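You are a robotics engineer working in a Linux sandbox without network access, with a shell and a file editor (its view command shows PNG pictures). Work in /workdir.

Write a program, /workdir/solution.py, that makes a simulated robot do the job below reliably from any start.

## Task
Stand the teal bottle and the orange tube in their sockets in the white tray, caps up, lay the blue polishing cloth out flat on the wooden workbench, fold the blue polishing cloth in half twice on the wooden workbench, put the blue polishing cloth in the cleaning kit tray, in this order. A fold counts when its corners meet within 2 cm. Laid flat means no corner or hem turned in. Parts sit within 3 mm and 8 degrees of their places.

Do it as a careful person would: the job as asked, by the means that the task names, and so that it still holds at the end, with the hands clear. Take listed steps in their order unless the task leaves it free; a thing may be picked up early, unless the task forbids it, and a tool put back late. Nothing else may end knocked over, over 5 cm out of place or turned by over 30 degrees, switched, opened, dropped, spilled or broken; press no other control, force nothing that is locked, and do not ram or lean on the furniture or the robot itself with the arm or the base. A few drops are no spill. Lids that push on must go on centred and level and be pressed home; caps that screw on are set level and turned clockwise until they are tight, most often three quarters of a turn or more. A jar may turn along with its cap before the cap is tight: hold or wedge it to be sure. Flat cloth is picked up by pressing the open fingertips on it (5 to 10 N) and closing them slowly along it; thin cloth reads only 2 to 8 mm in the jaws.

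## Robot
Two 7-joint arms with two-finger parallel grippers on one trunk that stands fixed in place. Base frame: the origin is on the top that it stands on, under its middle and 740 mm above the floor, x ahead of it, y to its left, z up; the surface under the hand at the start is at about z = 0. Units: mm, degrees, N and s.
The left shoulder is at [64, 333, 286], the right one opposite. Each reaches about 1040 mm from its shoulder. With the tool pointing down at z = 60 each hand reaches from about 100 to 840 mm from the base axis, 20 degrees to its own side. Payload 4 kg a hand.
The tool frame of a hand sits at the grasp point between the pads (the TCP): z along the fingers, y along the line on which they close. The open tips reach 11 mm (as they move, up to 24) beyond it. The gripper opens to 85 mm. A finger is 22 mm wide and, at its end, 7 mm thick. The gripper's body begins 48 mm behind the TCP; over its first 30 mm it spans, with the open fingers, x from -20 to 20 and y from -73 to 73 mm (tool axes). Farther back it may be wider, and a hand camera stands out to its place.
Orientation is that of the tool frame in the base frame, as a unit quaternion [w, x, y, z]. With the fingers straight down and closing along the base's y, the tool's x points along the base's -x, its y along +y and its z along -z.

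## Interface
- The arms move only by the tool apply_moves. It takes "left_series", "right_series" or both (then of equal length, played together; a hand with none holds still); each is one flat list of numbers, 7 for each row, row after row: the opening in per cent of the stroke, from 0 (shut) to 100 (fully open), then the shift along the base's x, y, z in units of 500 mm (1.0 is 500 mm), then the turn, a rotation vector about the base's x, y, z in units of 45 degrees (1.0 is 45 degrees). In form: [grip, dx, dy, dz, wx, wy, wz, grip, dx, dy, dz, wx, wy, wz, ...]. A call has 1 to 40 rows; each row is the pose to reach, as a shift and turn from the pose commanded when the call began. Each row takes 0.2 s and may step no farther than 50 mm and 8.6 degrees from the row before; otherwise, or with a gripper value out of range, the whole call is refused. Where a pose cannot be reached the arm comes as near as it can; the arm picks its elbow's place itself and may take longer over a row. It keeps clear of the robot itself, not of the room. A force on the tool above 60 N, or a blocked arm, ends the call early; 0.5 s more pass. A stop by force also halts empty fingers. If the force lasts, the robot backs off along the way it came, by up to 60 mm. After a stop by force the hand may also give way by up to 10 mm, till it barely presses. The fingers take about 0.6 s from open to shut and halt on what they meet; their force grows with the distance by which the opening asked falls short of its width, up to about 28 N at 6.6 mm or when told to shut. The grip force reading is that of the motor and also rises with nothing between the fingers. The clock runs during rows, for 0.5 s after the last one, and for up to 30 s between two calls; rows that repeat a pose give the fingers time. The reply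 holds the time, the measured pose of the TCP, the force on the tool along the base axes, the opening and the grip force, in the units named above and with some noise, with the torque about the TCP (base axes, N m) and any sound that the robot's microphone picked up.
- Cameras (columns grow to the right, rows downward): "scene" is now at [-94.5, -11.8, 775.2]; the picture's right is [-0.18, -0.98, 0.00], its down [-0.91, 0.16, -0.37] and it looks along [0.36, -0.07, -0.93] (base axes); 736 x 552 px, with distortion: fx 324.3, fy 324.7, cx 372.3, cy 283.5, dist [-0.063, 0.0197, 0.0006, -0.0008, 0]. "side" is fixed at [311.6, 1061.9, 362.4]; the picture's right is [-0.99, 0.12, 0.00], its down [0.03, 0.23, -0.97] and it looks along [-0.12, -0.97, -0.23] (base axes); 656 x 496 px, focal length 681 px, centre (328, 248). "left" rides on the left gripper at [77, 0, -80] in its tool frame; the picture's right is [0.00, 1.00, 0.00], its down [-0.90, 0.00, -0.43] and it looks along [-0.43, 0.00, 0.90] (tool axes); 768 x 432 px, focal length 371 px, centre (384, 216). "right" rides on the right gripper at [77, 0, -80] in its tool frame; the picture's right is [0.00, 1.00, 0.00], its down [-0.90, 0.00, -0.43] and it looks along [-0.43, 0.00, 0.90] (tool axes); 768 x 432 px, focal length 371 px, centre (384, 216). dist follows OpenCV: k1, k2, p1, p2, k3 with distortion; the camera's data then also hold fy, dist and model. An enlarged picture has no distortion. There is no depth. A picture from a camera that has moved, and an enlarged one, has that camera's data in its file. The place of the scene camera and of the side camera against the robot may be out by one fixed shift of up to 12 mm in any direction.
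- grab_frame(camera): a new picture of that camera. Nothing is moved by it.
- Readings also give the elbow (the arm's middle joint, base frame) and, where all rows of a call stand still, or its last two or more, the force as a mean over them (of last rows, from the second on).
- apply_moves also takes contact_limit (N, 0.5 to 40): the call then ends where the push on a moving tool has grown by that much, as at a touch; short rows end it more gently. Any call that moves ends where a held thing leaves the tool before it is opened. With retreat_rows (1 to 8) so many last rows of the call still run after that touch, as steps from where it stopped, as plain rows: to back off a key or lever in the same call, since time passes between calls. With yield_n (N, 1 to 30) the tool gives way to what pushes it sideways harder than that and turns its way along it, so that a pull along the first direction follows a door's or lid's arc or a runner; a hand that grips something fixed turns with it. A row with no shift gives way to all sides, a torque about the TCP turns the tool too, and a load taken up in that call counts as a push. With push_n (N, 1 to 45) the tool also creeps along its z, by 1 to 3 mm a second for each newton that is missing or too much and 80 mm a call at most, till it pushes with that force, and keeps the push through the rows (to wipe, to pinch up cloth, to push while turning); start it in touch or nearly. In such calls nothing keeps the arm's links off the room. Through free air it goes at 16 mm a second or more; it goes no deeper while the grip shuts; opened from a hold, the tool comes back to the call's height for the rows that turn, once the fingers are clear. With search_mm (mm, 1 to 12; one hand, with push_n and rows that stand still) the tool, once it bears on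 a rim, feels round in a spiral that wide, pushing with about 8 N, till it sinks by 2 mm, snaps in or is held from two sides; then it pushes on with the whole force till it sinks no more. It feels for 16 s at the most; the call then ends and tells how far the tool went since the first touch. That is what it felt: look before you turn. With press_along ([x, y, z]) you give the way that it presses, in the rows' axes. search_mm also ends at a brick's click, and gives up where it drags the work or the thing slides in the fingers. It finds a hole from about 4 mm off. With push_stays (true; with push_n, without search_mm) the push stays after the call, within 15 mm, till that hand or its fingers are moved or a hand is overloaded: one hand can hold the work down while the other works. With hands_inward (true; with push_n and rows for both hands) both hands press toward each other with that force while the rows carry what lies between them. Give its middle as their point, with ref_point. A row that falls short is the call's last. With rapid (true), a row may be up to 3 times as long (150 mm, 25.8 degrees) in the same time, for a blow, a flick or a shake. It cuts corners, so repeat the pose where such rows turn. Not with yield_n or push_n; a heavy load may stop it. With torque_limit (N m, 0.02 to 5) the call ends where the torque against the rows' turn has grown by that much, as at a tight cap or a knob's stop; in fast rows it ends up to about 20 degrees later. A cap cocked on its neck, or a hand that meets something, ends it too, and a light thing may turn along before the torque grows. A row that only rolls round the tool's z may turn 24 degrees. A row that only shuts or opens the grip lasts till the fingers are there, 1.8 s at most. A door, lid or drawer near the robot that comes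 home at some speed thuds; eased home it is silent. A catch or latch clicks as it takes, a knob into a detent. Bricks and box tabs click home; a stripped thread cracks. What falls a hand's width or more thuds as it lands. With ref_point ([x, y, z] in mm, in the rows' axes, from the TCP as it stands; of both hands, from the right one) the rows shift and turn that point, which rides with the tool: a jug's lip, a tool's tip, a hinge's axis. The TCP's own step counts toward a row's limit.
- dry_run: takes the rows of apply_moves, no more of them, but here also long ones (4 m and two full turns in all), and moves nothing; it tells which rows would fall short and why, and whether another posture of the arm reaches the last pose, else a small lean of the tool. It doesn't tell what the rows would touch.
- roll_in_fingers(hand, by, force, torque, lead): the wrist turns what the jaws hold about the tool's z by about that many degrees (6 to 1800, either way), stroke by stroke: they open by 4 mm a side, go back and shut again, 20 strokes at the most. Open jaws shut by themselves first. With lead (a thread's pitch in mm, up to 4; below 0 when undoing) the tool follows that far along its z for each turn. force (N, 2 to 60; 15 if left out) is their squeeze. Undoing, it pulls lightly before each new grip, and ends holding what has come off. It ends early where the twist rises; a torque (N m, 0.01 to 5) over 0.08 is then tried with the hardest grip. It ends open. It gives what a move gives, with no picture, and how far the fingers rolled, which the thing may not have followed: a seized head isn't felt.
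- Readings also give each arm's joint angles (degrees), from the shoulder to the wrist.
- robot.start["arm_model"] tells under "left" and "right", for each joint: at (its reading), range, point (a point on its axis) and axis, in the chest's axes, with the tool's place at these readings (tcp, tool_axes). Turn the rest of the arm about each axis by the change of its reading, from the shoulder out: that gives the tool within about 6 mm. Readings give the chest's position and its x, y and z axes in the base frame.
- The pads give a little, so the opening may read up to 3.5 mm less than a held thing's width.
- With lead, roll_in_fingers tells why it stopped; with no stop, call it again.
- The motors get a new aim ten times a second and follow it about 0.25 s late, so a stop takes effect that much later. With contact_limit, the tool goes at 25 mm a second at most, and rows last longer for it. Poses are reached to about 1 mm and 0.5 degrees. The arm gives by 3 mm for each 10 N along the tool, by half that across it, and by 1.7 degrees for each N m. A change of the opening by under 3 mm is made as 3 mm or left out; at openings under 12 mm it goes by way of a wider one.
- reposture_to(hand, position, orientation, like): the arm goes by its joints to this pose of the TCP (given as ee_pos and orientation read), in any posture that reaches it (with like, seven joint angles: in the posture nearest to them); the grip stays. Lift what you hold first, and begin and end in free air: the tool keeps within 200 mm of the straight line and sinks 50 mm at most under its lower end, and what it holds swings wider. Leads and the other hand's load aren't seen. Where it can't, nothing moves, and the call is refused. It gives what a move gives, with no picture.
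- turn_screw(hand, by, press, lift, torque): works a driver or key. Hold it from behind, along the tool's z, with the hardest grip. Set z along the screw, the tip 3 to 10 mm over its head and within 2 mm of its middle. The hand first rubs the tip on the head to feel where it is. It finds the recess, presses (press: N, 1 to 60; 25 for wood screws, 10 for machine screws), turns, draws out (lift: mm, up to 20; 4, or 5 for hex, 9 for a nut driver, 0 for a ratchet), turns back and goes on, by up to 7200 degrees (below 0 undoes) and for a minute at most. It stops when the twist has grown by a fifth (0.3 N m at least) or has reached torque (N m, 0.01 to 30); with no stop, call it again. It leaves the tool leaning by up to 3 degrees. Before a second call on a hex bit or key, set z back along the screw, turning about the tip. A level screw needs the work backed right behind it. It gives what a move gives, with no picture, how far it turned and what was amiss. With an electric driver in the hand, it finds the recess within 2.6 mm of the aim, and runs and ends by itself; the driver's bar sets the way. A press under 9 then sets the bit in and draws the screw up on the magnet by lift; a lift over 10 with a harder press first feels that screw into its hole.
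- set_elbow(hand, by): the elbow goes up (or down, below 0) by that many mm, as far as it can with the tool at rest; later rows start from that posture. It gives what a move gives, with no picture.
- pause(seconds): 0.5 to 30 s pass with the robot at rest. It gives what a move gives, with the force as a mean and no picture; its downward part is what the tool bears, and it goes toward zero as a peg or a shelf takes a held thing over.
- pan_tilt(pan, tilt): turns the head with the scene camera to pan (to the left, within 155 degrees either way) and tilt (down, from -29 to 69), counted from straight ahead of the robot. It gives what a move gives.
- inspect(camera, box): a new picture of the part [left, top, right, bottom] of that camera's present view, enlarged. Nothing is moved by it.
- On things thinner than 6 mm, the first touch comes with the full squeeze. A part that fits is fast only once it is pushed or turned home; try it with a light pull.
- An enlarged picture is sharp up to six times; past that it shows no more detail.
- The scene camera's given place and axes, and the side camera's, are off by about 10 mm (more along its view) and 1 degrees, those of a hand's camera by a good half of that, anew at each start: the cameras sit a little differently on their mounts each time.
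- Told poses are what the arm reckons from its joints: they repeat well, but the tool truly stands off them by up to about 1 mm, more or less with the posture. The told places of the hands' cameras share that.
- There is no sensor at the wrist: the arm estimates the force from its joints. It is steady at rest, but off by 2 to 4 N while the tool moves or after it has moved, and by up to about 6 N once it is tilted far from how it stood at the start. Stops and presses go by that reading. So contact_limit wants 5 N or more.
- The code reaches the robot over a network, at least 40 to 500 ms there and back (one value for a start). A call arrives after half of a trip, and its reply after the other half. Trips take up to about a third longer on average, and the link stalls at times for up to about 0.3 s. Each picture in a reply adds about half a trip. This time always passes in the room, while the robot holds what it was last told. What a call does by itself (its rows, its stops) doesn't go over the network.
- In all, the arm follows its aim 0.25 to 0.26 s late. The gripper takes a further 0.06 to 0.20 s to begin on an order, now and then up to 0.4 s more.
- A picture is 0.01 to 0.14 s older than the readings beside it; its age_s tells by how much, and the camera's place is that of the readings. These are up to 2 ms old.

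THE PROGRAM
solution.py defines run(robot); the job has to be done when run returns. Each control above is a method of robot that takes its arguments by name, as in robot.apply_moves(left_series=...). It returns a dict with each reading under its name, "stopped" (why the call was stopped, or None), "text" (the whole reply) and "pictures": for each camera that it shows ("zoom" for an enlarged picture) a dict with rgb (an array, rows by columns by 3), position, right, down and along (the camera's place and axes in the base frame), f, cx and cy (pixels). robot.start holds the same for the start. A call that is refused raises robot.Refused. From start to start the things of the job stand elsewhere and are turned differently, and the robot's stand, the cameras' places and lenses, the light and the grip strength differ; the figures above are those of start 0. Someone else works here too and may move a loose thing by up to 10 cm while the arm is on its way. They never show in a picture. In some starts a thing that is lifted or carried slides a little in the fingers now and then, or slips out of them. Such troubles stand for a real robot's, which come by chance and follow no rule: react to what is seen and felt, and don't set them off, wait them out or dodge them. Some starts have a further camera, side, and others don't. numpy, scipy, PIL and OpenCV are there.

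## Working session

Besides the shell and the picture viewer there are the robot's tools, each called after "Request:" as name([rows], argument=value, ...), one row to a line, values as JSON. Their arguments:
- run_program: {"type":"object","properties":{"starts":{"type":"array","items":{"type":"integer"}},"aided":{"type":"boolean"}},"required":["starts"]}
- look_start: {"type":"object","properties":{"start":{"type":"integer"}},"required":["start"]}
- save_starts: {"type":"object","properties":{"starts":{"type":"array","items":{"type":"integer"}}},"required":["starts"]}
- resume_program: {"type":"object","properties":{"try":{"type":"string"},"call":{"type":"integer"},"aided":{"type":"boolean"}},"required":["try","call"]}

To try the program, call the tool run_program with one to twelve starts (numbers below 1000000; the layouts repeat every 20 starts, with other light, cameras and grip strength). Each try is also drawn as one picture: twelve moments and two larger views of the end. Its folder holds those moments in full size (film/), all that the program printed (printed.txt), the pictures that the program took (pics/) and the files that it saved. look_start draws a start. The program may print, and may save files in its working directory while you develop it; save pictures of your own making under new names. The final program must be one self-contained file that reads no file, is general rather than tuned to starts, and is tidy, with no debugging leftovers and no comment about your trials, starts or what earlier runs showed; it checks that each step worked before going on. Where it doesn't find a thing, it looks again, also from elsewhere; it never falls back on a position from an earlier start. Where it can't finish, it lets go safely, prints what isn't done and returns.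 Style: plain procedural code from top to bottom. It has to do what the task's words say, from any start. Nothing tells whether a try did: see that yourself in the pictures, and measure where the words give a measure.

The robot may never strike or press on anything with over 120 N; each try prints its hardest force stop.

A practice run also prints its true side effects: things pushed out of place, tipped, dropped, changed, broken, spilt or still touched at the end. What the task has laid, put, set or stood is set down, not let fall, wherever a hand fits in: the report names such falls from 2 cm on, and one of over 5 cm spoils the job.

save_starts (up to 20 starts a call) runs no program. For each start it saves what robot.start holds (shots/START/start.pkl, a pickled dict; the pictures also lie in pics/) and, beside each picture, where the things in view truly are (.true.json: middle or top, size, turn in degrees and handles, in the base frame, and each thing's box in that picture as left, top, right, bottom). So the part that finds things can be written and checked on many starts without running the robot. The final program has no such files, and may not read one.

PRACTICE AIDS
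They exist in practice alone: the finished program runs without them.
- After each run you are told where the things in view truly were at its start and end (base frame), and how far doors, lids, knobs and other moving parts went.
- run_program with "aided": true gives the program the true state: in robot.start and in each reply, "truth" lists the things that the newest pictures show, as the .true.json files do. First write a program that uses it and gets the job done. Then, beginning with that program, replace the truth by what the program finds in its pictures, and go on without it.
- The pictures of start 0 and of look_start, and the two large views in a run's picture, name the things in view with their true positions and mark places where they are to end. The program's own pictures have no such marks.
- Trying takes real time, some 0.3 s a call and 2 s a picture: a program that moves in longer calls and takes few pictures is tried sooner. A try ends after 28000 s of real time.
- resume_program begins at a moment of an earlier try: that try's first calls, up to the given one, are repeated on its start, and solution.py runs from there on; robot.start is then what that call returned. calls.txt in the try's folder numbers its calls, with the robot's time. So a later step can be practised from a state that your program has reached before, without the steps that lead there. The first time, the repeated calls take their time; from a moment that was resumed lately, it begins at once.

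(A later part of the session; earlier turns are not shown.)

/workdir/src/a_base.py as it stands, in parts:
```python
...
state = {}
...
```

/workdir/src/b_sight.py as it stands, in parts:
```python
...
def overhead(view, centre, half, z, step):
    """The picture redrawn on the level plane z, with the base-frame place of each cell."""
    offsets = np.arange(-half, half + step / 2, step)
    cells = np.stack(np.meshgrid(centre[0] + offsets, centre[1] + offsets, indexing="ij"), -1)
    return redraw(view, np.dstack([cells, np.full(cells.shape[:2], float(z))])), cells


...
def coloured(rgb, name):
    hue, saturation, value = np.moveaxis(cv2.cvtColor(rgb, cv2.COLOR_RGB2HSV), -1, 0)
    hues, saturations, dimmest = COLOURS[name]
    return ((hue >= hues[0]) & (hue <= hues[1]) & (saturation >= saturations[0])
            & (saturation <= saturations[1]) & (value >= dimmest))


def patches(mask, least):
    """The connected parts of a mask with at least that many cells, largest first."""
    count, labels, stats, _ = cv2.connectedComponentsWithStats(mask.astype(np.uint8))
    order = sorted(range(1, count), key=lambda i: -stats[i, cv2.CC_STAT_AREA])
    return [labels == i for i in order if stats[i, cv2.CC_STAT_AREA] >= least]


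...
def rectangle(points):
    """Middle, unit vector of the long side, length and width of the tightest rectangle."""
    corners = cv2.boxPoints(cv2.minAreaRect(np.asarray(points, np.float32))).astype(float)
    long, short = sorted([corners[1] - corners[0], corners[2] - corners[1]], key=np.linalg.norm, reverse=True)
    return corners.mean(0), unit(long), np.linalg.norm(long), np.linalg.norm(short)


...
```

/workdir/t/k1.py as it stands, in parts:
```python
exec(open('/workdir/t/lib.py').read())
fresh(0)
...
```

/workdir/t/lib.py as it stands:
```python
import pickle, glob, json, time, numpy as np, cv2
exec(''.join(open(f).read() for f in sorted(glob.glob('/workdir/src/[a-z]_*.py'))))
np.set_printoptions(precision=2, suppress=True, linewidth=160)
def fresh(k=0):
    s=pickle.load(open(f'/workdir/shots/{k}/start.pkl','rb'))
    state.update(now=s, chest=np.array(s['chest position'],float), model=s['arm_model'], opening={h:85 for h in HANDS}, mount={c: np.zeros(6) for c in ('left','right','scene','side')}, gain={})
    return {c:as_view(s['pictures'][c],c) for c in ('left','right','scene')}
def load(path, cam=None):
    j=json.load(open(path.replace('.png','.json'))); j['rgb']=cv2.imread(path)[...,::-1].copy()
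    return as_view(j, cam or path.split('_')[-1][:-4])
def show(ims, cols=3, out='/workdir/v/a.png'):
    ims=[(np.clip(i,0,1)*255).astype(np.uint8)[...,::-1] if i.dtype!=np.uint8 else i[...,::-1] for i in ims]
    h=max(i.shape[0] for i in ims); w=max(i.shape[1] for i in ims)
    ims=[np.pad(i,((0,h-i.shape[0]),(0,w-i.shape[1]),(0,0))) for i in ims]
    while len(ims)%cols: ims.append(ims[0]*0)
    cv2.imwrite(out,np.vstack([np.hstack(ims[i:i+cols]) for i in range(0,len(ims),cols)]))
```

Request:
run_program(starts=[0,1,2,3,4,5,6,7,8,9,10,11], aided=true)

```text
start 0: the program ran to its end; ended at 60 s after 21 calls; force stops 0; side effects: none; picture: runs/015_start0/film.png
truly, at the start (base frame, mm): teal mist bottle middle [478.0, -210.0, 16.0], turned -84.0 degrees; orange swab tube middle [330.0, -205.0, 9.0], turned 0.0 degrees; blue polishing cloth middle [364.0, 90.0, 16.0], its own corners [[296.0, 162.0, 13.0], [351.0, 89.0, 1.0], [385.0, -76.0, 1.0], [431.0, 176.0, 1.0]], 36% lying open; wooden workbench top [339.0, -135.0, 0.0], turned 90.0 degrees; cleaning kit tray top [340.0, -353.0, 4.0], turned 90.0 degrees; cleaning kit tray middle [340.0, -385.0, 15.0], turned -90.0 degrees
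truly, at the end (base frame, mm): teal mist bottle middle [478.0, -210.0, 16.0], turned -84.0 degrees; orange swab tube middle [330.0, -205.0, 9.0], turned 0.0 degrees; blue polishing cloth middle [459.0, 18.0, 2.0], its own corners [[314.0, 167.0, 1.0], [324.0, -124.0, 6.0], [591.0, -119.0, 1.0], [584.0, 167.0, 1.0]], 92% lying open; wooden workbench top [339.0, -135.0, 0.0], turned 90.0 degrees; cleaning kit tray top [340.0, -353.0, 4.0], turned 90.0 degrees; cleaning kit tray middle [340.0, -385.0, 15.0], turned -90.0 degrees
VARIANT (35, 50, 6, 5, 0, 0, 'rev')
  t4 l p[230 520 200] g85.3 F[0 0 2] el706 r p[ 229 -520  201] g85.3 F[1 4 1] el705 
  t9 l p[144 461 159] g85.3 F[1 0 2] el644 
  t14 l p[260 480 201] g85.3 F[ 0 -2  0] el467 
  t18 r p[ 165 -429  158] g85.3 F[1 1 2] el641 
  t22 r p[ 261 -480  201] g85.3 F[0 2 1] el466 
TRUTH [[296, 162, 13], [351, 89, 1], [385, -76, 1], [431, 176, 1]] open 0.36 top 52.0
  elbow right -50 13 13
  t28 l p[405 152  27] g50.3 F[1 0 1] el398 r p[383 -41  27] g50.0 F[1 2 2] el431 
  t38 l p[405 152  26] g2.4 F[-1 -1  6] el399 r p[384 -40  25] g2.4 F[0 2 5] el433 
  t42 l p[238 127 293] g2.4 F[ 2 -1  0] el493 r p[238 -88 292] g2.4 F[1 1 0] el458 
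TRUTH [[212, 161, 32], [199, -96, 28], [221, -91, 259], [216, 137, 261]] open 0.18 top 287.0
  t46 l p[545 126  50] g2.4 F[2 0 2] el386 r p[545 -86  52] g2.4 F[0 1 1] el359 
TRUTH [[315, 175, 1], [311, -118, 6], [552, -91, 16], [546, 135, 12]] open 0.83 top 40.0
  t48 l p[546 126  29] g2.4 F[0 0 0] el377 r p[545 -86  29] g2.4 F[0 2 1] el350 
  t51 l p[565 146  21] g56.8 F[ 0 -1  0] el371 r p[ 565 -106   21] g56.4 F[0 4 0] el346 
  t52 l p[565 146  90] g56.4 F[1 0 0] el412 r p[ 565 -106   90] g56.4 F[0 2 1] el387 
TRUTH [[314, 167, 1], [324, -124, 6], [591, -119, 1], [584, 167, 1]] open 0.92 top 18.0
TRUTH [[314, 167, 1], [324, -124, 6], [591, -119, 1], [584, 167, 1]] open 0.92 top 18.0
  t57 r p[ 426 -183  260] g85.3 F[ 2  3 -1] el491 l p[379 292 176] g85.3 F[1 0 1] el527 
  t59 r p[ 390 -203  305] g85.3 F[2 1 0] el549 l p[330 331 200] g85.3 F[-1  0 -1] el550 
TRUTH [[314, 167, 1], [324, -124, 6], [591, -119, 1], [584, 167, 1]] open 0.92 top 18.0

start 1: the program ran to its end; ended at 48 s after 21 calls; force stops 0; side effects: none; picture: runs/015_start1/film.png
truly, at the start (base frame, mm): teal mist bottle middle [441.0, -202.0, 16.0], turned -94.0 degrees; orange swab tube middle [330.0, -205.0, 9.0], turned 0.0 degrees; blue polishing cloth middle [364.0, 90.0, 16.0], its own corners [[296.0, 162.0, 13.0], [351.0, 89.0, 1.0], [385.0, -77.0, 1.0], [431.0, 175.0, 1.0]], 36% lying open; wooden workbench top [339.0, -135.0, 0.0], turned 90.0 degrees; cleaning kit tray top [340.0, -354.0, 4.0], turned 90.0 degrees; cleaning kit tray middle [340.0, -385.0, 15.0], turned -90.0 degrees
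truly, at the end (base frame, mm): teal mist bottle middle [441.0, -202.0, 16.0], turned -94.0 degrees; orange swab tube middle [330.0, -205.0, 9.0], turned 0.0 degrees; blue polishing cloth middle [463.0, 33.0, 1.0], its own corners [[332.0, 196.0, 1.0], [309.0, -94.0, 6.0], [583.0, -126.0, 1.0], [596.0, 163.0, 1.0]], 95% lying open; wooden workbench top [339.0, -135.0, 0.0], turned 90.0 degrees; cleaning kit tray top [340.0, -354.0, 4.0], turned 90.0 degrees; cleaning kit tray middle [340.0, -385.0, 15.0], turned -90.0 degrees
VARIANT (35, 50, 6, 9, 0, 15, 'rev')
  t3 l p[230 520 200] g85.3 F[0 1 1] el699 r p[ 230 -520  200] g85.3 F[-1  1  0] el707 
  t6 l p[216 456 199] g85.3 F[ 0  0 -1] el613 
  t8 l p[260 480 201] g85.3 F[ 0 -1  1] el466 
  t11 r p[ 161 -430  156] g85.3 F[0 0 0] el642 
  t15 r p[ 261 -480  201] g85.3 F[-1  1  0] el467 
TRUTH [[296, 162, 13], [351, 89, 1], [385, -77, 1], [431, 175, 1]] open 0.36 top 52.0
  elbow right -50 13 13
  t20 l p[405 151  27] g50.5 F[-1  0  0] el397 r p[383 -41  26] g50.0 F[ 1 -1  2] el432 
  t29 l p[405 151  26] g1.9 F[-1  2  6] el399 r p[383 -41  25] g1.6 F[ 1 -2  6] el433 
  t33 l p[238 127 292] g1.9 F[-1  1 -1] el492 r p[239 -87 293] g1.6 F[ 0  0 -1] el457 
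TRUTH [[180, 181, 33], [196, -94, 10], [222, -109, 254], [215, 136, 261]] open 0.2 top 286.0
  t37 l p[545 127  51] g1.9 F[0 0 2] el389 r p[545 -86  51] g1.1 F[-2  0  0] el360 
TRUTH [[314, 189, 1], [296, -104, 6], [551, -113, 12], [547, 138, 15]] open 0.87 top 40.0
  t38 l p[535 116  29] g1.9 F[-1  0  1] el379 r p[534 -76  29] g0.8 F[ 1 -1  2] el349 
  t41 l p[566 148  20] g56.7 F[-2  0  2] el373 r p[ 566 -107   23] g56.4 F[-1  1  0] el345 
  t42 l p[566 147  90] g56.7 F[-1  1 -2] el413 r p[ 566 -108   90] g56.4 F[-1  0  0] el386 
TRUTH [[332, 196, 1], [309, -94, 6], [583, -126, 1], [596, 163, 1]] open 0.95 top 20.0
TRUTH [[332, 196, 1], [309, -94, 6], [583, -126, 1], [596, 163, 1]] open 0.95 top 20.0
  t46 r p[ 427 -183  261] g85.3 F[ 0  0 -1] el491 l p[380 292 176] g85.3 F[-1 -1  2] el530 
  t48 r p[ 390 -203  306] g85.3 F[ 0 -1 -1] el544 l p[329 330 200] g85.3 F[ 0  1 -1] el552 
TRUTH [[332, 196, 1], [309, -94, 6], [583, -126, 1], [596, 163, 1]] open 0.95 top 20.0

start 2: the program ran to its end; ended at 59 s after 21 calls; force stops 0; side effects: none; picture: runs/015_start2/film.png
truly, at the start (base frame, mm): teal mist bottle middle [444.0, -187.0, 16.0], turned -95.0 degrees; orange swab tube middle [330.0, -205.0, 9.0], turned 0.0 degrees; blue polishing cloth middle [364.0, 90.0, 16.0], its own corners [[296.0, 162.0, 13.0], [351.0, 89.0, 1.0], [385.0, -76.0, 1.0], [431.0, 176.0, 1.0]], 36% lying open; wooden workbench top [339.0, -135.0, 0.0], turned 90.0 degrees; cleaning kit tray top [340.0, -353.0, 4.0], turned 90.0 degrees; cleaning kit tray middle [340.0, -385.0, 15.0], turned -90.0 degrees
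truly, at the end (base frame, mm): teal mist bottle middle [444.0, -187.0, 16.0], turned -95.0 degrees; orange swab tube middle [330.0, -205.0, 9.0], turned 0.0 degrees; blue polishing cloth middle [446.0, 18.0, 3.0], its own corners [[308.0, 172.0, 1.0], [311.0, -119.0, 5.0], [556.0, -112.0, 1.0], [554.0, 144.0, 1.0]], 86% lying open; wooden workbench top [339.0, -135.0, 0.0], turned 90.0 degrees; cleaning kit tray top [340.0, -353.0, 4.0], turned 90.0 degrees; cleaning kit tray middle [340.0, -385.0, 15.0], turned -90.0 degrees
VARIANT (35, 50, 6, 18, 0, 15, 'air')
  t4 l p[230 519 200] g85.2 F[2 0 0] el707 r p[ 230 -520  200] g85.2 F[-1  2  1] el707 
  t11 l p[144 454 157] g85.2 F[ 1  2 -1] el646 
  t18 l p[260 480 201] g85.2 F[1 0 0] el466 
  t22 r p[ 158 -433  154] g85.2 F[-1  1  0] el642 
  t26 r p[ 260 -480  202] g85.2 F[-2  2  1] el467 
TRUTH [[296, 162, 13], [351, 89, 1], [385, -76, 1], [431, 176, 1]] open 0.36 top 52.0
  elbow right -50 13 13
  t31 l p[405 152  27] g50.4 F[2 0 0] el395 r p[384 -41  27] g50.4 F[0 1 2] el432 
  t43 l p[405 152  26] g2.4 F[2 0 6] el400 r p[384 -41  25] g1.7 F[-3  0  7] el433 
  t47 l p[239 128 292] g2.4 F[ 0  2 -2] el491 r p[238 -87 292] g1.7 F[0 1 0] el457 
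TRUTH [[176, 163, 32], [198, -107, 28], [237, -92, 251], [216, 136, 261]] open 0.23 top 286.0
  t51 l p[545 126  51] g1.9 F[ 2 -1 -1] el390 r p[546 -86  52] g1.7 F[-2  1  0] el360 
TRUTH [[309, 172, 1], [310, -119, 5], [569, -90, 18], [546, 136, 14]] open 0.85 top 39.0
  t52 l p[534 115  29] g2.4 F[ 2 -1  1] el376 r p[535 -76  28] g1.7 F[-1  0  2] el349 
  t53 l p[535 116  29] g24.0 F[1 0 0] el376 r p[535 -76  28] g23.5 F[-1  0  2] el349 
  t54 l p[535 115  91] g24.5 F[ 2  0 -1] el413 r p[535 -75  90] g23.5 F[0 0 0] el385 
TRUTH [[308, 172, 1], [311, -119, 5], [556, -112, 1], [554, 144, 1]] open 0.86 top 22.0
TRUTH [[308, 172, 1], [311, -119, 5], [556, -112, 1], [554, 144, 1]] open 0.86 top 22.0
  t58 r p[ 421 -177  260] g85.2 F[-2  3  1] el481 l p[373 286 176] g85.2 F[3 0 0] el523 
  t59 r p[ 390 -204  305] g85.2 F[-2  2  0] el533 l p[330 330 199] g85.2 F[ 2 -1  0] el540 
TRUTH [[308, 172, 1], [311, -119, 5], [556, -112, 1], [554, 144, 1]] open 0.86 top 22.0

start 3: the program ran to its end; ended at 54 s after 21 calls; force stops 0; side effects: none; picture: runs/015_start3/film.png
truly, at the start (base frame, mm): teal mist bottle middle [437.0, -155.0, 16.0], turned -85.0 degrees; orange swab tube middle [330.0, -155.0, 9.0], turned 0.0 degrees; blue polishing cloth middle [364.0, 140.0, 16.0], its own corners [[296.0, 212.0, 13.0], [351.0, 139.0, 1.0], [385.0, -26.0, 1.0], [430.0, 226.0, 1.0]], 36% lying open; wooden workbench top [339.0, -85.0, 0.0], turned 90.0 degrees; cleaning kit tray top [340.0, -303.0, 4.0], turned 90.0 degrees; cleaning kit tray middle [340.0, -335.0, 15.0], turned -90.0 degrees
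truly, at the end (base frame, mm): teal mist bottle middle [437.0, -155.0, 16.0], turned -85.0 degrees; orange swab tube middle [330.0, -155.0, 9.0], turned 0.0 degrees; blue polishing cloth middle [495.0, 64.0, 2.0], its own corners [[406.0, 249.0, 1.0], [326.0, -25.0, 6.0], [585.0, -111.0, 1.0], [535.0, 124.0, 1.0]], 86% lying open; wooden workbench top [339.0, -85.0, 0.0], turned 90.0 degrees; cleaning kit tray top [340.0, -303.0, 4.0], turned 90.0 degrees; cleaning kit tray middle [340.0, -335.0, 15.0], turned -90.0 degrees
VARIANT (45, 50, 6, 9, 0, 20, 'rev')
  t4 l p[230 520 200] g85.2 F[0 0 0] el706 r p[ 230 -520  200] g85.2 F[-1  0  2] el707 
  t11 l p[148 443 153] g85.2 F[-2  0 -1] el646 
  t18 l p[260 480 201] g85.2 F[0 0 0] el467 
  t23 r p[ 149 -441  153] g85.2 F[-2  0  2] el642 
  t28 r p[ 260 -479  201] g85.2 F[-1  2  1] el467 
TRUTH [[296, 212, 13], [351, 139, 1], [385, -26, 1], [430, 226, 1]] open 0.36 top 52.0
  elbow right -50 14 14
  t32 l p[396 195  27] g50.4 F[-1  0  0] el390 r p[383  19  27] g50.0 F[-1  0  0] el430 
  t37 l p[397 195  27] g1.6 F[-1 -2  6] el390 r p[383  19  25] g1.6 F[-2  1  6] el431 
  t40 l p[239 120 292] g1.6 F[-2 -1  0] el487 r p[239 -80 293] g1.6 F[-1  0  1] el459 
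TRUTH [[202, 177, 72], [169, -94, 63], [200, -94, 254], [234, 128, 201]] open 0.2 top 290.0
  t44 l p[545 119  52] g1.6 F[-2  0 -2] el387 r p[545 -79  52] g1.6 F[-2  1  0] el365 
TRUTH [[368, 206, 1], [316, -77, 6], [542, -99, 1], [505, 83, 1]] open 0.79 top 42.0
  t45 l p[531 105  29] g1.6 F[ 0 -1  1] el377 r p[530 -66  29] g1.6 F[0 1 1] el356 
  t48 l p[566 141  25] g56.4 F[-1 -1 -1] el374 r p[ 567 -101   26] g56.4 F[-1  0  0] el354 
  t49 l p[566 140  90] g56.4 F[-2 -1  0] el411 r p[ 566 -101   90] g56.4 F[-2  0  2] el392 
TRUTH [[406, 249, 1], [326, -25, 6], [585, -111, 1], [535, 124, 1]] open 0.86 top 26.0
TRUTH [[406, 249, 1], [326, -25, 6], [585, -111, 1], [535, 124, 1]] open 0.86 top 26.0
  t53 r p[ 427 -182  260] g85.2 F[-1  2  0] el500 l p[380 290 176] g85.2 F[0 0 0] el531 
  t54 r p[ 391 -203  305] g85.2 F[-2  2  0] el553 l p[331 330 200] g85.2 F[0 0 0] el552 
TRUTH [[406, 249, 1], [326, -25, 6], [585, -111, 1], [535, 124, 1]] open 0.86 top 26.0

start 4: the program ran to its end; ended at 62 s after 21 calls; force stops 0; side effects: none; picture: runs/015_start4/film.png
truly, at the start (base frame, mm): teal mist bottle middle [468.0, -188.0, 16.0], turned -97.0 degrees; orange swab tube middle [330.0, -205.0, 9.0], turned 0.0 degrees; blue polishing cloth middle [364.0, 90.0, 16.0], its own corners [[296.0, 162.0, 13.0], [351.0, 89.0, 1.0], [385.0, -76.0, 1.0], [431.0, 176.0, 1.0]], 36% lying open; wooden workbench top [339.0, -135.0, 0.0], turned 90.0 degrees; cleaning kit tray top [340.0, -353.0, 4.0], turned 90.0 degrees; cleaning kit tray middle [340.0, -385.0, 15.0], turned -90.0 degrees
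truly, at the end (base frame, mm): teal mist bottle middle [468.0, -188.0, 16.0], turned -97.0 degrees; orange swab tube middle [330.0, -205.0, 9.0], turned 0.0 degrees; blue polishing cloth middle [455.0, 44.0, 1.0], its own corners [[327.0, 209.0, 4.0], [295.0, -75.0, 6.0], [573.0, -119.0, 1.0], [599.0, 170.0, 1.0]], 97% lying open; wooden workbench top [339.0, -135.0, 0.0], turned 90.0 degrees; cleaning kit tray top [340.0, -353.0, 4.0], turned 90.0 degrees; cleaning kit tray middle [340.0, -385.0, 15.0], turned -90.0 degrees
VARIANT (25, 44, 8, 8, 0, 0, 'rev')
  t4 l p[230 520 200] g85.3 F[0 0 1] el707 r p[ 229 -521  200] g85.3 F[ 0 -1  2] el707 
  t11 l p[144 455 157] g85.3 F[-1 -1  0] el645 
  t19 l p[260 480 201] g85.3 F[1 0 0] el463 
  t23 r p[ 162 -430  156] g85.3 F[0 0 0] el644 
  t27 r p[ 261 -479  202] g85.3 F[ 0 -1  1] el468 
TRUTH [[296, 162, 13], [351, 89, 1], [385, -76, 1], [431, 176, 1]] open 0.36 top 52.0
  elbow right -50 13 13
  t32 l p[413 159  28] g44.3 F[-1  0  1] el393 r p[384 -51  28] g43.9 F[ 0 -1  2] el432 
  t41 l p[413 158  26] g2.9 F[-1  0  8] el393 r p[384 -50  25] g2.5 F[0 0 7] el432 
  t45 l p[239 137 292] g2.5 F[0 0 0] el488 r p[239 -96 291] g2.2 F[ 1  1 -2] el460 
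TRUTH [[200, 159, 32], [163, -70, 35], [219, -110, 263], [234, 136, 254]] open 0.2 top 285.0
  t49 l p[545 136  51] g2.5 F[0 0 1] el387 r p[546 -96  51] g2.2 F[-1  0  1] el357 
TRUTH [[310, 191, 3], [284, -97, 6], [549, -111, 21], [562, 135, 18]] open 0.92 top 45.0
  t51 l p[545 136  29] g2.5 F[0 1 1] el372 r p[545 -96  29] g2.2 F[1 0 1] el345 
  t54 l p[563 154  23] g49.7 F[1 0 2] el369 r p[ 563 -114   22] g50.8 F[1 0 4] el343 
  t55 l p[562 154  90] g49.7 F[0 0 0] el408 r p[ 563 -114   90] g50.4 F[ 0 -1  1] el382 
TRUTH [[327, 209, 4], [295, -75, 6], [573, -119, 1], [599, 170, 1]] open 0.97 top 14.0
TRUTH [[327, 209, 4], [295, -75, 6], [573, -119, 1], [599, 170, 1]] open 0.97 top 14.0
  t60 r p[ 426 -184  260] g85.3 F[0 0 2] el484 l p[379 293 176] g85.3 F[1 1 0] el522 
  t62 r p[ 390 -203  305] g85.3 F[0 0 2] el546 l p[330 330 200] g85.3 F[ 0  0 -1] el545 
TRUTH [[327, 209, 4], [295, -75, 6], [573, -119, 1], [599, 170, 1]] open 0.97 top 14.0

start 5: the program ran to its end; ended at 57 s after 21 calls; force stops 0; side effects: none; picture: runs/015_start5/film.png
truly, at the start (base frame, mm): teal mist bottle middle [422.0, -195.0, 16.0], turned -93.0 degrees; orange swab tube middle [330.0, -205.0, 9.0], turned 0.0 degrees; blue polishing cloth middle [364.0, 90.0, 16.0], its own corners [[296.0, 162.0, 13.0], [351.0, 89.0, 1.0], [385.0, -76.0, 1.0], [431.0, 176.0, 1.0]], 36% lying open; wooden workbench top [339.0, -135.0, 0.0], turned 90.0 degrees; cleaning kit tray top [340.0, -353.0, 4.0], turned 90.0 degrees; cleaning kit tray middle [340.0, -385.0, 15.0], turned -90.0 degrees
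truly, at the end (base frame, mm): teal mist bottle middle [422.0, -195.0, 16.0], turned -93.0 degrees; orange swab tube middle [330.0, -205.0, 9.0], turned 0.0 degrees; blue polishing cloth middle [442.0, 21.0, 1.0], its own corners [[306.0, 181.0, 3.0], [292.0, -107.0, 6.0], [574.0, -126.0, 1.0], [561.0, 138.0, 1.0]], 95% lying open; wooden workbench top [339.0, -135.0, 0.0], turned 90.0 degrees; cleaning kit tray top [340.0, -353.0, 4.0], turned 90.0 degrees; cleaning kit tray middle [340.0, -385.0, 15.0], turned -90.0 degrees
VARIANT (25, 44, 8, 16, 0, 15, 'rev')
  t4 l p[230 520 200] g85.1 F[ 0 -1  0] el657 r p[ 231 -519  200] g85.1 F[-1  1  3] el707 
  t10 l p[151 397 242] g85.1 F[-1  1 -1] el682 
  t17 l p[261 479 202] g85.1 F[-2  1  0] el464 
  t21 r p[ 165 -429  157] g85.1 F[-1  2  2] el643 
  t25 r p[ 261 -480  201] g85.1 F[0 0 3] el466 
TRUTH [[296, 162, 13], [351, 89, 1], [385, -76, 1], [431, 176, 1]] open 0.36 top 52.0
  elbow right -50 13 13
  t30 l p[413 161  28] g44.5 F[-1  0  1] el394 r p[384 -52  28] g44.5 F[ 1 -1  3] el435 
  t38 l p[412 159  24] g2.5 F[-1  1  8] el392 r p[383 -51  25] g2.8 F[1 2 8] el436 
  t42 l p[240 137 292] g2.0 F[ 1 -1 -1] el489 r p[239 -97 292] g1.7 F[1 2 3] el460 
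TRUTH [[195, 149, 36], [165, -80, 38], [219, -98, 260], [229, 131, 269]] open 0.19 top 290.0
  t46 l p[544 135  51] g2.0 F[-1  1  0] el388 r p[545 -96  52] g1.7 F[-2 -1  4] el361 
TRUTH [[303, 180, 3], [292, -108, 6], [548, -96, 14], [551, 129, 28]] open 0.91 top 48.0
  t48 l p[533 124  29] g2.0 F[0 1 2] el378 r p[534 -85  28] g1.7 F[0 0 3] el351 
  t50 l p[563 154  21] g50.4 F[-1 -1  1] el371 r p[ 564 -115   22] g50.4 F[1 2 1] el347 
  t51 l p[563 154  90] g50.4 F[-1  0  0] el413 r p[ 564 -114   90] g50.4 F[1 1 2] el388 
TRUTH [[306, 181, 3], [292, -107, 6], [574, -126, 1], [561, 138, 1]] open 0.95 top 18.0
TRUTH [[306, 181, 3], [292, -107, 6], [574, -126, 1], [561, 138, 1]] open 0.95 top 18.0
  t55 r p[ 427 -184  261] g85.1 F[1 3 0] el491 l p[379 293 177] g85.1 F[0 0 0] el530 
  t57 r p[ 390 -204  306] g85.1 F[-2  3 -2] el549 l p[329 330 200] g85.1 F[0 0 0] el549 
TRUTH [[306, 181, 3], [292, -107, 6], [574, -126, 1], [561, 138, 1]] open 0.95 top 18.0

start 6: the program ran to its end; ended at 44 s after 21 calls; force stops 0; side effects: none; picture: runs/015_start6/film.png
truly, at the start (base frame, mm): teal mist bottle middle [459.0, -197.0, 16.0], turned -87.0 degrees; orange swab tube middle [330.0, -205.0, 9.0], turned 0.0 degrees; blue polishing cloth middle [364.0, 90.0, 16.0], its own corners [[296.0, 162.0, 13.0], [351.0, 89.0, 1.0], [385.0, -76.0, 1.0], [431.0, 176.0, 1.0]], 36% lying open; wooden workbench top [339.0, -135.0, 0.0], turned 90.0 degrees; cleaning kit tray top [340.0, -353.0, 4.0], turned 90.0 degrees; cleaning kit tray middle [340.0, -385.0, 15.0], turned -90.0 degrees
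truly, at the end (base frame, mm): teal mist bottle middle [459.0, -197.0, 16.0], turned -87.0 degrees; orange swab tube middle [330.0, -205.0, 9.0], turned 0.0 degrees; blue polishing cloth middle [435.0, 17.0, 1.0], its own corners [[292.0, 169.0, 2.0], [290.0, -121.0, 7.0], [576.0, -124.0, 2.0], [572.0, 157.0, 3.0]], 97% lying open; wooden workbench top [339.0, -135.0, 0.0], turned 90.0 degrees; cleaning kit tray top [340.0, -353.0, 4.0], turned 90.0 degrees; cleaning kit tray middle [340.0, -385.0, 15.0], turned -90.0 degrees
VARIANT (15, 50, 6, 9, 0, 0, 'air')
  t4 l p[230 520 200] g85.1 F[-1  0  0] el703 r p[ 230 -520  200] g85.1 F[ 1  0 -2] el707 
  t6 l p[208 446 195] g85.1 F[ 0 -1 -1] el622 
  t8 l p[261 479 201] g85.1 F[-1  0  0] el467 
  t12 r p[ 159 -433  154] g85.1 F[ 0  1 -1] el642 
  t16 r p[ 260 -480  202] g85.1 F[-2  1 -3] el466 
TRUTH [[296, 162, 13], [351, 89, 1], [385, -76, 1], [431, 176, 1]] open 0.36 top 52.0
  elbow right -50 13 13
  t20 l p[420 166  26] g50.5 F[-1  0 -1] el391 r p[384 -61  27] g50.5 F[0 0 0] el434 
  t28 l p[420 166  25] g2.0 F[-2  0  6] el391 r p[385 -60  25] g1.7 F[-2 -1  8] el434 
  t32 l p[238 142 292] g2.0 F[-3  0 -1] el491 r p[ 238 -102  291] g1.7 F[ 1 -2  0] el460 
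TRUTH [[183, 149, 12], [156, -107, 22], [230, -100, 276], [224, 141, 272]] open 0.22 top 283.0
  t36 l p[545 140  50] g2.0 F[-4 -2  1] el384 r p[ 546 -100   51] g1.7 F[-4 -1 -2] el357 
TRUTH [[293, 171, 2], [290, -121, 7], [548, -98, 34], [546, 139, 26]] open 0.92 top 42.0
  t37 l p[546 140  30] g2.0 F[-1  0  3] el375 r p[ 545 -101   30] g1.7 F[-1 -1  0] el347 
  t38 l p[546 140  30] g24.1 F[0 0 3] el375 r p[ 545 -101   30] g23.8 F[-1 -1 -1] el348 
  t39 l p[546 140  91] g24.1 F[-1 -2  0] el408 r p[ 545 -100   90] g23.8 F[ 0 -3 -3] el381 
TRUTH [[292, 169, 2], [290, -121, 7], [576, -124, 2], [572, 157, 3]] open 0.97 top 14.0
TRUTH [[292, 169, 2], [290, -121, 7], [576, -124, 2], [572, 157, 3]] open 0.97 top 14.0
  t43 r p[ 422 -182  260] g85.1 F[-1  0 -3] el481 l p[376 290 176] g85.1 F[-3  0  0] el519 
  t44 r p[ 390 -204  305] g85.1 F[ 1 -1 -2] el534 l p[330 330 199] g85.1 F[-2  0  2] el538 
TRUTH [[292, 169, 2], [290, -121, 7], [576, -124, 2], [572, 157, 3]] open 0.97 top 14.0

start 7: the program ran to its end; ended at 49 s after 21 calls; force stops 0; side effects: none; picture: runs/015_start7/film.png
truly, at the start (base frame, mm): teal mist bottle middle [467.0, -184.0, 16.0], turned -71.0 degrees; orange swab tube middle [330.0, -205.0, 9.0], turned 0.0 degrees; blue polishing cloth middle [364.0, 90.0, 16.0], its own corners [[296.0, 162.0, 13.0], [351.0, 89.0, 1.0], [385.0, -76.0, 1.0], [431.0, 176.0, 1.0]], 36% lying open; wooden workbench top [339.0, -135.0, 0.0], turned 90.0 degrees; cleaning kit tray top [340.0, -353.0, 4.0], turned 90.0 degrees; cleaning kit tray middle [340.0, -385.0, 15.0], turned -90.0 degrees
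truly, at the end (base frame, mm): teal mist bottle middle [467.0, -184.0, 16.0], turned -71.0 degrees; orange swab tube middle [330.0, -205.0, 9.0], turned 0.0 degrees; blue polishing cloth middle [468.0, -22.0, 1.0], its own corners [[314.0, 119.0, 5.0], [333.0, -168.0, 4.0], [608.0, -159.0, 1.0], [594.0, 123.0, 3.0]], 97% lying open; wooden workbench top [339.0, -135.0, 0.0], turned 90.0 degrees; cleaning kit tray top [340.0, -353.0, 4.0], turned 90.0 degrees; cleaning kit tray middle [340.0, -385.0, 15.0], turned -90.0 degrees
VARIANT (15, 50, 6, 18, 0, 15, 'rev')
  t4 l p[229 520 200] g85.3 F[1 0 0] el707 r p[ 230 -520  200] g85.3 F[0 1 0] el706 
  t7 l p[162 431 156] g85.3 F[1 0 0] el642 
  t11 l p[260 480 202] g85.3 F[ 0 -2  1] el466 
  t15 r p[ 162 -431  156] g85.3 F[ 0  0 -3] el642 
  t18 r p[ 261 -480  201] g85.3 F[-1  1 -2] el467 
TRUTH [[296, 162, 13], [351, 89, 1], [385, -76, 1], [431, 176, 1]] open 0.36 top 52.0
  elbow right -50 13 13
  t23 l p[420 165  27] g50.4 F[ 1 -1  2] el389 r p[384 -61  27] g50.0 F[ 0  0 -1] el429 
  t32 l p[420 165  25] g1.7 F[-1 -1  4] el389 r p[384 -60  25] g2.1 F[1 1 6] el430 
  t35 l p[238 142 292] g1.7 F[1 0 0] el490 r p[ 238 -103  291] g2.1 F[ 1 -2 -2] el456 
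TRUTH [[172, 146, 15], [148, -107, 23], [230, -100, 275], [224, 142, 272]] open 0.23 top 283.0
  t39 l p[546 141  51] g1.7 F[ 0 -1  1] el389 r p[ 545 -100   52] g2.1 F[-1  2 -1] el359 
TRUTH [[291, 172, 5], [290, -122, 5], [547, -97, 35], [545, 140, 27]] open 0.91 top 44.0
  t40 l p[535 130  29] g1.7 F[2 0 2] el374 r p[534 -89  29] g2.1 F[1 1 0] el345 
  t42 l p[566 162  21] g56.5 F[ 0 -2  2] el367 r p[ 567 -121   20] g56.5 F[-2  2  0] el341 
  t44 l p[566 162  91] g56.5 F[ 1  1 -1] el408 r p[ 566 -121   89] g56.5 F[-2  1 -3] el381 
TRUTH [[314, 119, 5], [333, -168, 4], [608, -159, 1], [594, 123, 3]] open 0.97 top 16.0
TRUTH [[314, 119, 5], [333, -168, 4], [608, -159, 1], [594, 123, 3]] open 0.97 top 16.0
  t48 r p[ 428 -186  260] g85.3 F[ 1  1 -1] el486 l p[380 294 176] g85.3 F[ 2 -1  0] el523 
  t49 r p[ 390 -204  305] g85.3 F[ 2 -1 -1] el543 l p[331 330 199] g85.3 F[ 1 -1  0] el547 
TRUTH [[314, 119, 5], [333, -168, 4], [608, -159, 1], [594, 123, 3]] open 0.97 top 16.0

start 8: the program crashed; ended at 37 s after 12 calls; force stops 0; side effects: kit cloth is still touched; picture: runs/015_start8/film.png
truly, at the start (base frame, mm): teal mist bottle middle [463.0, -199.0, 16.0], turned -87.0 degrees; orange swab tube middle [330.0, -205.0, 9.0], turned 0.0 degrees; blue polishing cloth middle [364.0, 90.0, 16.0], its own corners [[296.0, 162.0, 13.0], [351.0, 89.0, 1.0], [385.0, -76.0, 1.0], [431.0, 176.0, 1.0]], 36% lying open; wooden workbench top [339.0, -135.0, 0.0], turned 90.0 degrees; cleaning kit tray top [340.0, -353.0, 4.0], turned 90.0 degrees; cleaning kit tray middle [340.0, -385.0, 15.0], turned -90.0 degrees
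truly, at the end (base frame, mm): teal mist bottle middle [463.0, -199.0, 16.0], turned -87.0 degrees; orange swab tube middle [330.0, -205.0, 9.0], turned 0.0 degrees; blue polishing cloth middle [399.0, 21.0, 6.0], its own corners [[260.0, 177.0, 6.0], [252.0, -112.0, 6.0], [511.0, -99.0, 41.0], [506.0, 140.0, 38.0]], 91% lying open; wooden workbench top [339.0, -135.0, 0.0], turned 90.0 degrees; cleaning kit tray top [340.0, -353.0, 4.0], turned 90.0 degrees; cleaning kit tray middle [340.0, -385.0, 15.0], turned -90.0 degrees
VARIANT (15, 50, 8, 9, 25, 0, 'air')
  t4 l p[230 520 199] g85.0 F[ 0  1 -2] el637 r p[ 231 -520  200] g85.0 F[2 1 0] el707 
  t6 l p[239 486 202] g85.0 F[1 1 1] el558 
  t7 l p[260 480 201] g85.0 F[ 0  2 -2] el466 
  t12 r p[ 161 -431  154] g85.0 F[ 2  2 -1] el642 
  t16 r p[ 261 -480  201] g85.0 F[1 2 1] el468 
TRUTH [[296, 162, 13], [351, 89, 1], [385, -76, 1], [431, 176, 1]] open 0.36 top 52.0
  elbow right -50 13 13
  t21 l p[420 166  27] g50.4 F[1 1 0] el392 r p[384 -61  27] g50.0 F[2 2 1] el431 
  t30 l p[420 165  25] g3.5 F[1 1 8] el390 r p[384 -60  25] g2.1 F[2 1 9] el433 
  t33 l p[238 142 291] g2.1 F[1 1 0] el490 r p[ 238 -102  291] g2.1 F[ 1 -1  0] el458 
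TRUTH [[176, 151, 17], [160, -112, 22], [228, -101, 273], [223, 142, 271]] open 0.22 top 283.0
  t37 l p[514 141  61] g2.1 F[1 1 1] el359 r p[ 515 -100   60] g2.1 F[2 0 0] el334 
Traceback (most recent call last):
  File "solution.py", line 693, in run
    spread(*v)
    ~~~~~~^^^^
  File "solution.py", line 670, in spread
    travel({h: [tip_leg(h, [x, yc + SIDE[h] * hw, z], tipped(R[h], X, a)) for x, z, a in ((280, 215, 28), (450, 55, 10), (xe, 28, tilt))] for h in HANDS}, speed=130)
    ~~~~~~^^^^^^^^^^^^^^^^^^^^^^^^^^^^^^^^^^^^^^^^^^^^^^^^^^^^^^^^^^^^^^^^^^^^^^^^^^^^^^^^^^^^^^^^^^^^^^^^^^^^^^^^^^^^^^^^^^^^^^^^^^^^^^^^^^^^^^^^^^^^^^^^^^^^^^^^^^^
  File "solution.py", line 240, in travel
    raise Trouble("an arm has no way to its next pose")
<run_path>.Trouble: an arm has no way to its next pose

start 9: the program ran to its end; ended at 55 s after 21 calls; force stops 0; side effects: none; picture: runs/015_start9/film.png
truly, at the start (base frame, mm): teal mist bottle middle [476.0, -201.0, 16.0], turned -79.0 degrees; orange swab tube middle [330.0, -205.0, 9.0], turned 0.0 degrees; blue polishing cloth middle [364.0, 90.0, 16.0], its own corners [[296.0, 162.0, 13.0], [351.0, 89.0, 1.0], [385.0, -76.0, 1.0], [431.0, 176.0, 1.0]], 36% lying open; wooden workbench top [339.0, -135.0, 0.0], turned 90.0 degrees; cleaning kit tray top [340.0, -353.0, 4.0], turned 90.0 degrees; cleaning kit tray middle [340.0, -385.0, 15.0], turned -90.0 degrees
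truly, at the end (base frame, mm): teal mist bottle middle [476.0, -201.0, 16.0], turned -79.0 degrees; orange swab tube middle [330.0, -205.0, 9.0], turned 0.0 degrees; blue polishing cloth middle [445.0, 22.0, 2.0], its own corners [[314.0, 183.0, 4.0], [294.0, -106.0, 7.0], [543.0, -105.0, 1.0], [581.0, 151.0, 1.0]], 94% lying open; wooden workbench top [339.0, -135.0, 0.0], turned 90.0 degrees; cleaning kit tray top [340.0, -353.0, 4.0], turned 90.0 degrees; cleaning kit tray middle [340.0, -385.0, 15.0], turned -90.0 degrees
VARIANT (30, 40, 10, 9, 0, 15, 'rev')
  t3 l p[229 520 200] g85.1 F[0 0 0] el707 r p[ 230 -520  200] g85.1 F[0 1 0] el706 
  t11 l p[144 453 156] g85.1 F[0 2 1] el645 
  t18 l p[260 480 201] g85.1 F[0 0 1] el466 
  t22 r p[ 163 -431  156] g85.1 F[-2  1 -1] el643 
  t26 r p[ 261 -479  201] g85.1 F[ 0  0 -1] el467 
TRUTH [[296, 162, 13], [351, 89, 1], [385, -76, 1], [431, 176, 1]] open 0.36 top 52.0
  elbow right -50 13 13
  t30 l p[408 155  29] g40.3 F[-1  0  1] el397 r p[384 -46  28] g40.3 F[0 0 1] el432 
  t38 l p[409 154  25] g3.8 F[-1  0 10] el397 r p[384 -45  25] g1.9 F[ 0 -2 10] el432 
  t42 l p[239 135 292] g1.9 F[1 2 0] el489 r p[237 -95 289] g1.9 F[-1  0 -1] el458 
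TRUTH [[174, 159, 38], [125, -41, 54], [223, -92, 264], [217, 139, 260]] open 0.23 top 285.0
  t46 l p[545 133  51] g1.9 F[ 1 -1  2] el387 r p[546 -93  51] g1.9 F[-1 -1  0] el359 
TRUTH [[314, 183, 4], [294, -107, 7], [547, -93, 17], [547, 138, 14]] open 0.89 top 41.0
  t47 l p[534 123  29] g1.9 F[1 1 1] el378 r p[535 -83  30] g1.9 F[ 1 -1  1] el350 
  t49 l p[563 152  26] g46.1 F[-1  0  0] el373 r p[ 564 -112   26] g45.4 F[0 0 0] el347 
  t50 l p[562 152  91] g46.1 F[-1  0 -1] el414 r p[ 563 -111   91] g45.4 F[-1 -2 -1] el386 
TRUTH [[314, 183, 4], [294, -106, 7], [543, -105, 1], [581, 151, 1]] open 0.94 top 15.0
TRUTH [[314, 183, 4], [294, -106, 7], [543, -105, 1], [581, 151, 1]] open 0.94 top 15.0
  t54 r p[ 427 -184  260] g85.1 F[-1  0 -1] el489 l p[379 293 176] g85.1 F[0 1 1] el530 
  t55 r p[ 390 -203  305] g85.1 F[-2  0 -2] el544 l p[330 330 200] g85.1 F[0 0 0] el551 
TRUTH [[314, 183, 4], [294, -106, 7], [543, -105, 1], [581, 151, 1]] open 0.94 top 15.0

start 10: the program ran to its end; ended at 58 s after 21 calls; force stops 0; side effects: none; picture: runs/015_start10/film.png
truly, at the start (base frame, mm): teal mist bottle middle [461.0, -196.0, 16.0], turned -100.0 degrees; orange swab tube middle [330.0, -205.0, 9.0], turned 0.0 degrees; blue polishing cloth middle [364.0, 90.0, 16.0], its own corners [[296.0, 162.0, 13.0], [351.0, 89.0, 1.0], [385.0, -76.0, 1.0], [431.0, 176.0, 1.0]], 36% lying open; wooden workbench top [339.0, -135.0, 0.0], turned 90.0 degrees; cleaning kit tray top [340.0, -353.0, 4.0], turned 90.0 degrees; cleaning kit tray middle [340.0, -385.0, 15.0], turned -90.0 degrees
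truly, at the end (base frame, mm): teal mist bottle middle [461.0, -196.0, 16.0], turned -100.0 degrees; orange swab tube middle [330.0, -205.0, 9.0], turned 0.0 degrees; blue polishing cloth middle [451.0, 19.0, 3.0], its own corners [[313.0, 174.0, 1.0], [316.0, -117.0, 6.0], [548.0, -98.0, 1.0], [581.0, 150.0, 1.0]], 89% lying open; wooden workbench top [339.0, -135.0, 0.0], turned 90.0 degrees; cleaning kit tray top [340.0, -353.0, 4.0], turned 90.0 degrees; cleaning kit tray middle [340.0, -385.0, 15.0], turned -90.0 degrees
VARIANT (35, 50, 8, 9, -15, 0, 'rev')
  t4 l p[230 520 200] g85.2 F[ 0 -1  0] el707 r p[ 230 -520  200] g85.2 F[0 1 3] el707 
  t12 l p[144 453 156] g85.2 F[ 0 -4  2] el643 
  t19 l p[260 479 201] g85.2 F[-1 -1  0] el466 
  t23 r p[ 162 -431  156] g85.2 F[1 0 0] el643 
  t27 r p[ 261 -479  201] g85.2 F[1 0 2] el467 
TRUTH [[296, 162, 13], [351, 89, 1], [385, -76, 1], [431, 176, 1]] open 0.36 top 52.0
  elbow right -50 13 13
  t32 l p[404 153  27] g50.4 F[-1  0  0] el396 r p[383 -41  26] g50.0 F[2 0 1] el431 
  t40 l p[405 152  25] g2.4 F[ 0  0 10] el398 r p[384 -41  25] g2.0 F[-1  0  7] el431 
  t43 l p[238 128 291] g2.0 F[ 0 -1  1] el490 r p[238 -87 291] g2.0 F[3 0 2] el456 
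TRUTH [[201, 161, 26], [215, -120, 26], [227, -84, 265], [217, 137, 260]] open 0.19 top 284.0
  t47 l p[539 126  51] g2.0 F[-1  0  1] el418 r p[539 -86  50] g2.0 F[1 1 1] el383 
TRUTH [[311, 174, 1], [313, -117, 7], [553, -82, 26], [549, 134, 14]] open 0.84 top 47.0
  t48 l p[539 126  31] g2.0 F[-2  0  1] el403 r p[539 -86  31] g2.0 F[0 0 1] el371 
  t51 l p[560 146  26] g56.8 F[-2 -1  1] el401 r p[ 560 -106   28] g56.0 F[-1  2  2] el371 
  t53 l p[560 146  90] g56.8 F[-1  2  0] el439 r p[ 559 -106   90] g56.0 F[1 1 2] el409 
TRUTH [[313, 174, 1], [316, -117, 6], [548, -98, 1], [581, 150, 1]] open 0.89 top 24.0
TRUTH [[313, 174, 1], [316, -117, 6], [548, -98, 1], [581, 150, 1]] open 0.89 top 24.0
  t57 r p[ 426 -183  261] g85.2 F[0 1 1] el487 l p[379 292 177] g85.2 F[ 0 -1  0] el528 
  t58 r p[ 390 -203  306] g85.2 F[ 1 -1  2] el520 l p[330 330 200] g85.2 F[ 0 -1 -2] el541 
TRUTH [[313, 174, 1], [316, -117, 6], [548, -98, 1], [581, 150, 1]] open 0.89 top 24.0

start 11: the program ran to its end; ended at 31 s after 10 calls; force stops 0; side effects: kit cloth is still touched; picture: runs/015_start11/film.png
truly, at the start (base frame, mm): teal mist bottle middle [469.0, -191.0, 16.0], turned -111.0 degrees; orange swab tube middle [330.0, -205.0, 9.0], turned 0.0 degrees; blue polishing cloth middle [364.0, 90.0, 16.0], its own corners [[296.0, 162.0, 13.0], [351.0, 89.0, 1.0], [385.0, -76.0, 1.0], [431.0, 176.0, 1.0]], 36% lying open; wooden workbench top [339.0, -135.0, 0.0], turned 90.0 degrees; cleaning kit tray top [340.0, -353.0, 4.0], turned 90.0 degrees; cleaning kit tray middle [340.0, -385.0, 15.0], turned -90.0 degrees
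truly, at the end (base frame, mm): teal mist bottle middle [469.0, -191.0, 16.0], turned -111.0 degrees; orange swab tube middle [330.0, -205.0, 9.0], turned 0.0 degrees; blue polishing cloth middle [363.0, 90.0, 21.0], its own corners [[296.0, 161.0, 13.0], [351.0, 89.0, 1.0], [386.0, -74.0, 4.0], [416.0, 163.0, 69.0]], 34% lying open; wooden workbench top [339.0, -135.0, 0.0], turned 90.0 degrees; cleaning kit tray top [340.0, -353.0, 4.0], turned 90.0 degrees; cleaning kit tray middle [340.0, -385.0, 15.0], turned -90.0 degrees
VARIANT (20, 36, 10, 8, 0, 10, 'rev')
  t3 l p[230 519 200] g85.3 F[ 1 -1  1] el706 r p[ 229 -521  201] g85.3 F[1 2 0] el707 
  t6 l p[195 434 182] g85.3 F[ 3 -1  2] el634 
  t8 l p[261 480 200] g85.3 F[2 0 0] el466 
  t12 r p[ 164 -430  157] g85.3 F[1 0 0] el642 
  t16 r p[ 261 -480  202] g85.3 F[0 2 0] el466 
TRUTH [[296, 162, 13], [351, 89, 1], [385, -76, 1], [431, 176, 1]] open 0.36 top 52.0
  elbow right -50 13 13
  t21 l p[416 163  29] g35.6 F[2 0 0] el394 r p[384 -55  28] g36.4 F[2 1 1] el432 
  t29 l p[417 162  25] g2.4 F[ 0  0 10] el393 r p[384 -54  25] g2.8 F[ 0  3 10] el432 
  t31 l p[416 163  94] g2.0 F[ 3 -2  2] el438 r p[384 -56  93] g0.0 F[0 1 1] el472 stopped in row 3 (right hand): the held thing left the tool; the commanded pose is now the measured one
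```

```bash
cd /workdir
cat > t/ov.py <<'EOF'
# ov.py run pattern index(es)  -> overhead crops of the pictures
import sys
exec(open('/workdir/t/lib.py').read())
run=sys.argv[1]; idx=[int(i) for i in sys.argv[2].split(',')]; cols=int(sys.argv[3]) if len(sys.argv)>3 else 4
half=int(sys.argv[4]) if len(sys.argv)>4 else 190
ims=[]
for d in sorted(glob.glob(f'/workdir/runs/{run}_*'),key=lambda d:int(d.split('start')[-1])):
    k=int(d.split('start')[-1]); F=sorted(glob.glob(d+'/pics/*_right.png'))
    for i in idx:
        if not -len(F)<=i<len(F): continue
        fresh(0); state['gain']={}; load(F[0]); v=load(F[i])
        rgb,c=overhead(v,(400,-50),500,1,2); P=patches(coloured(rgb,'blue'),50)
        if not P: continue
        m=rectangle(c[P[0]])[0]
        im=overhead(v,m,half,1,half/220)[0][::-1,::-1].copy(); cv2.putText(im,f'{k} {F[i][-13:-10]}',(4,16),0,.55,(1,1,0),2); ims.append(im)
show(ims,cols)
EOF
python3 t/ov.py 015 -1
```

```text
(no output)
```

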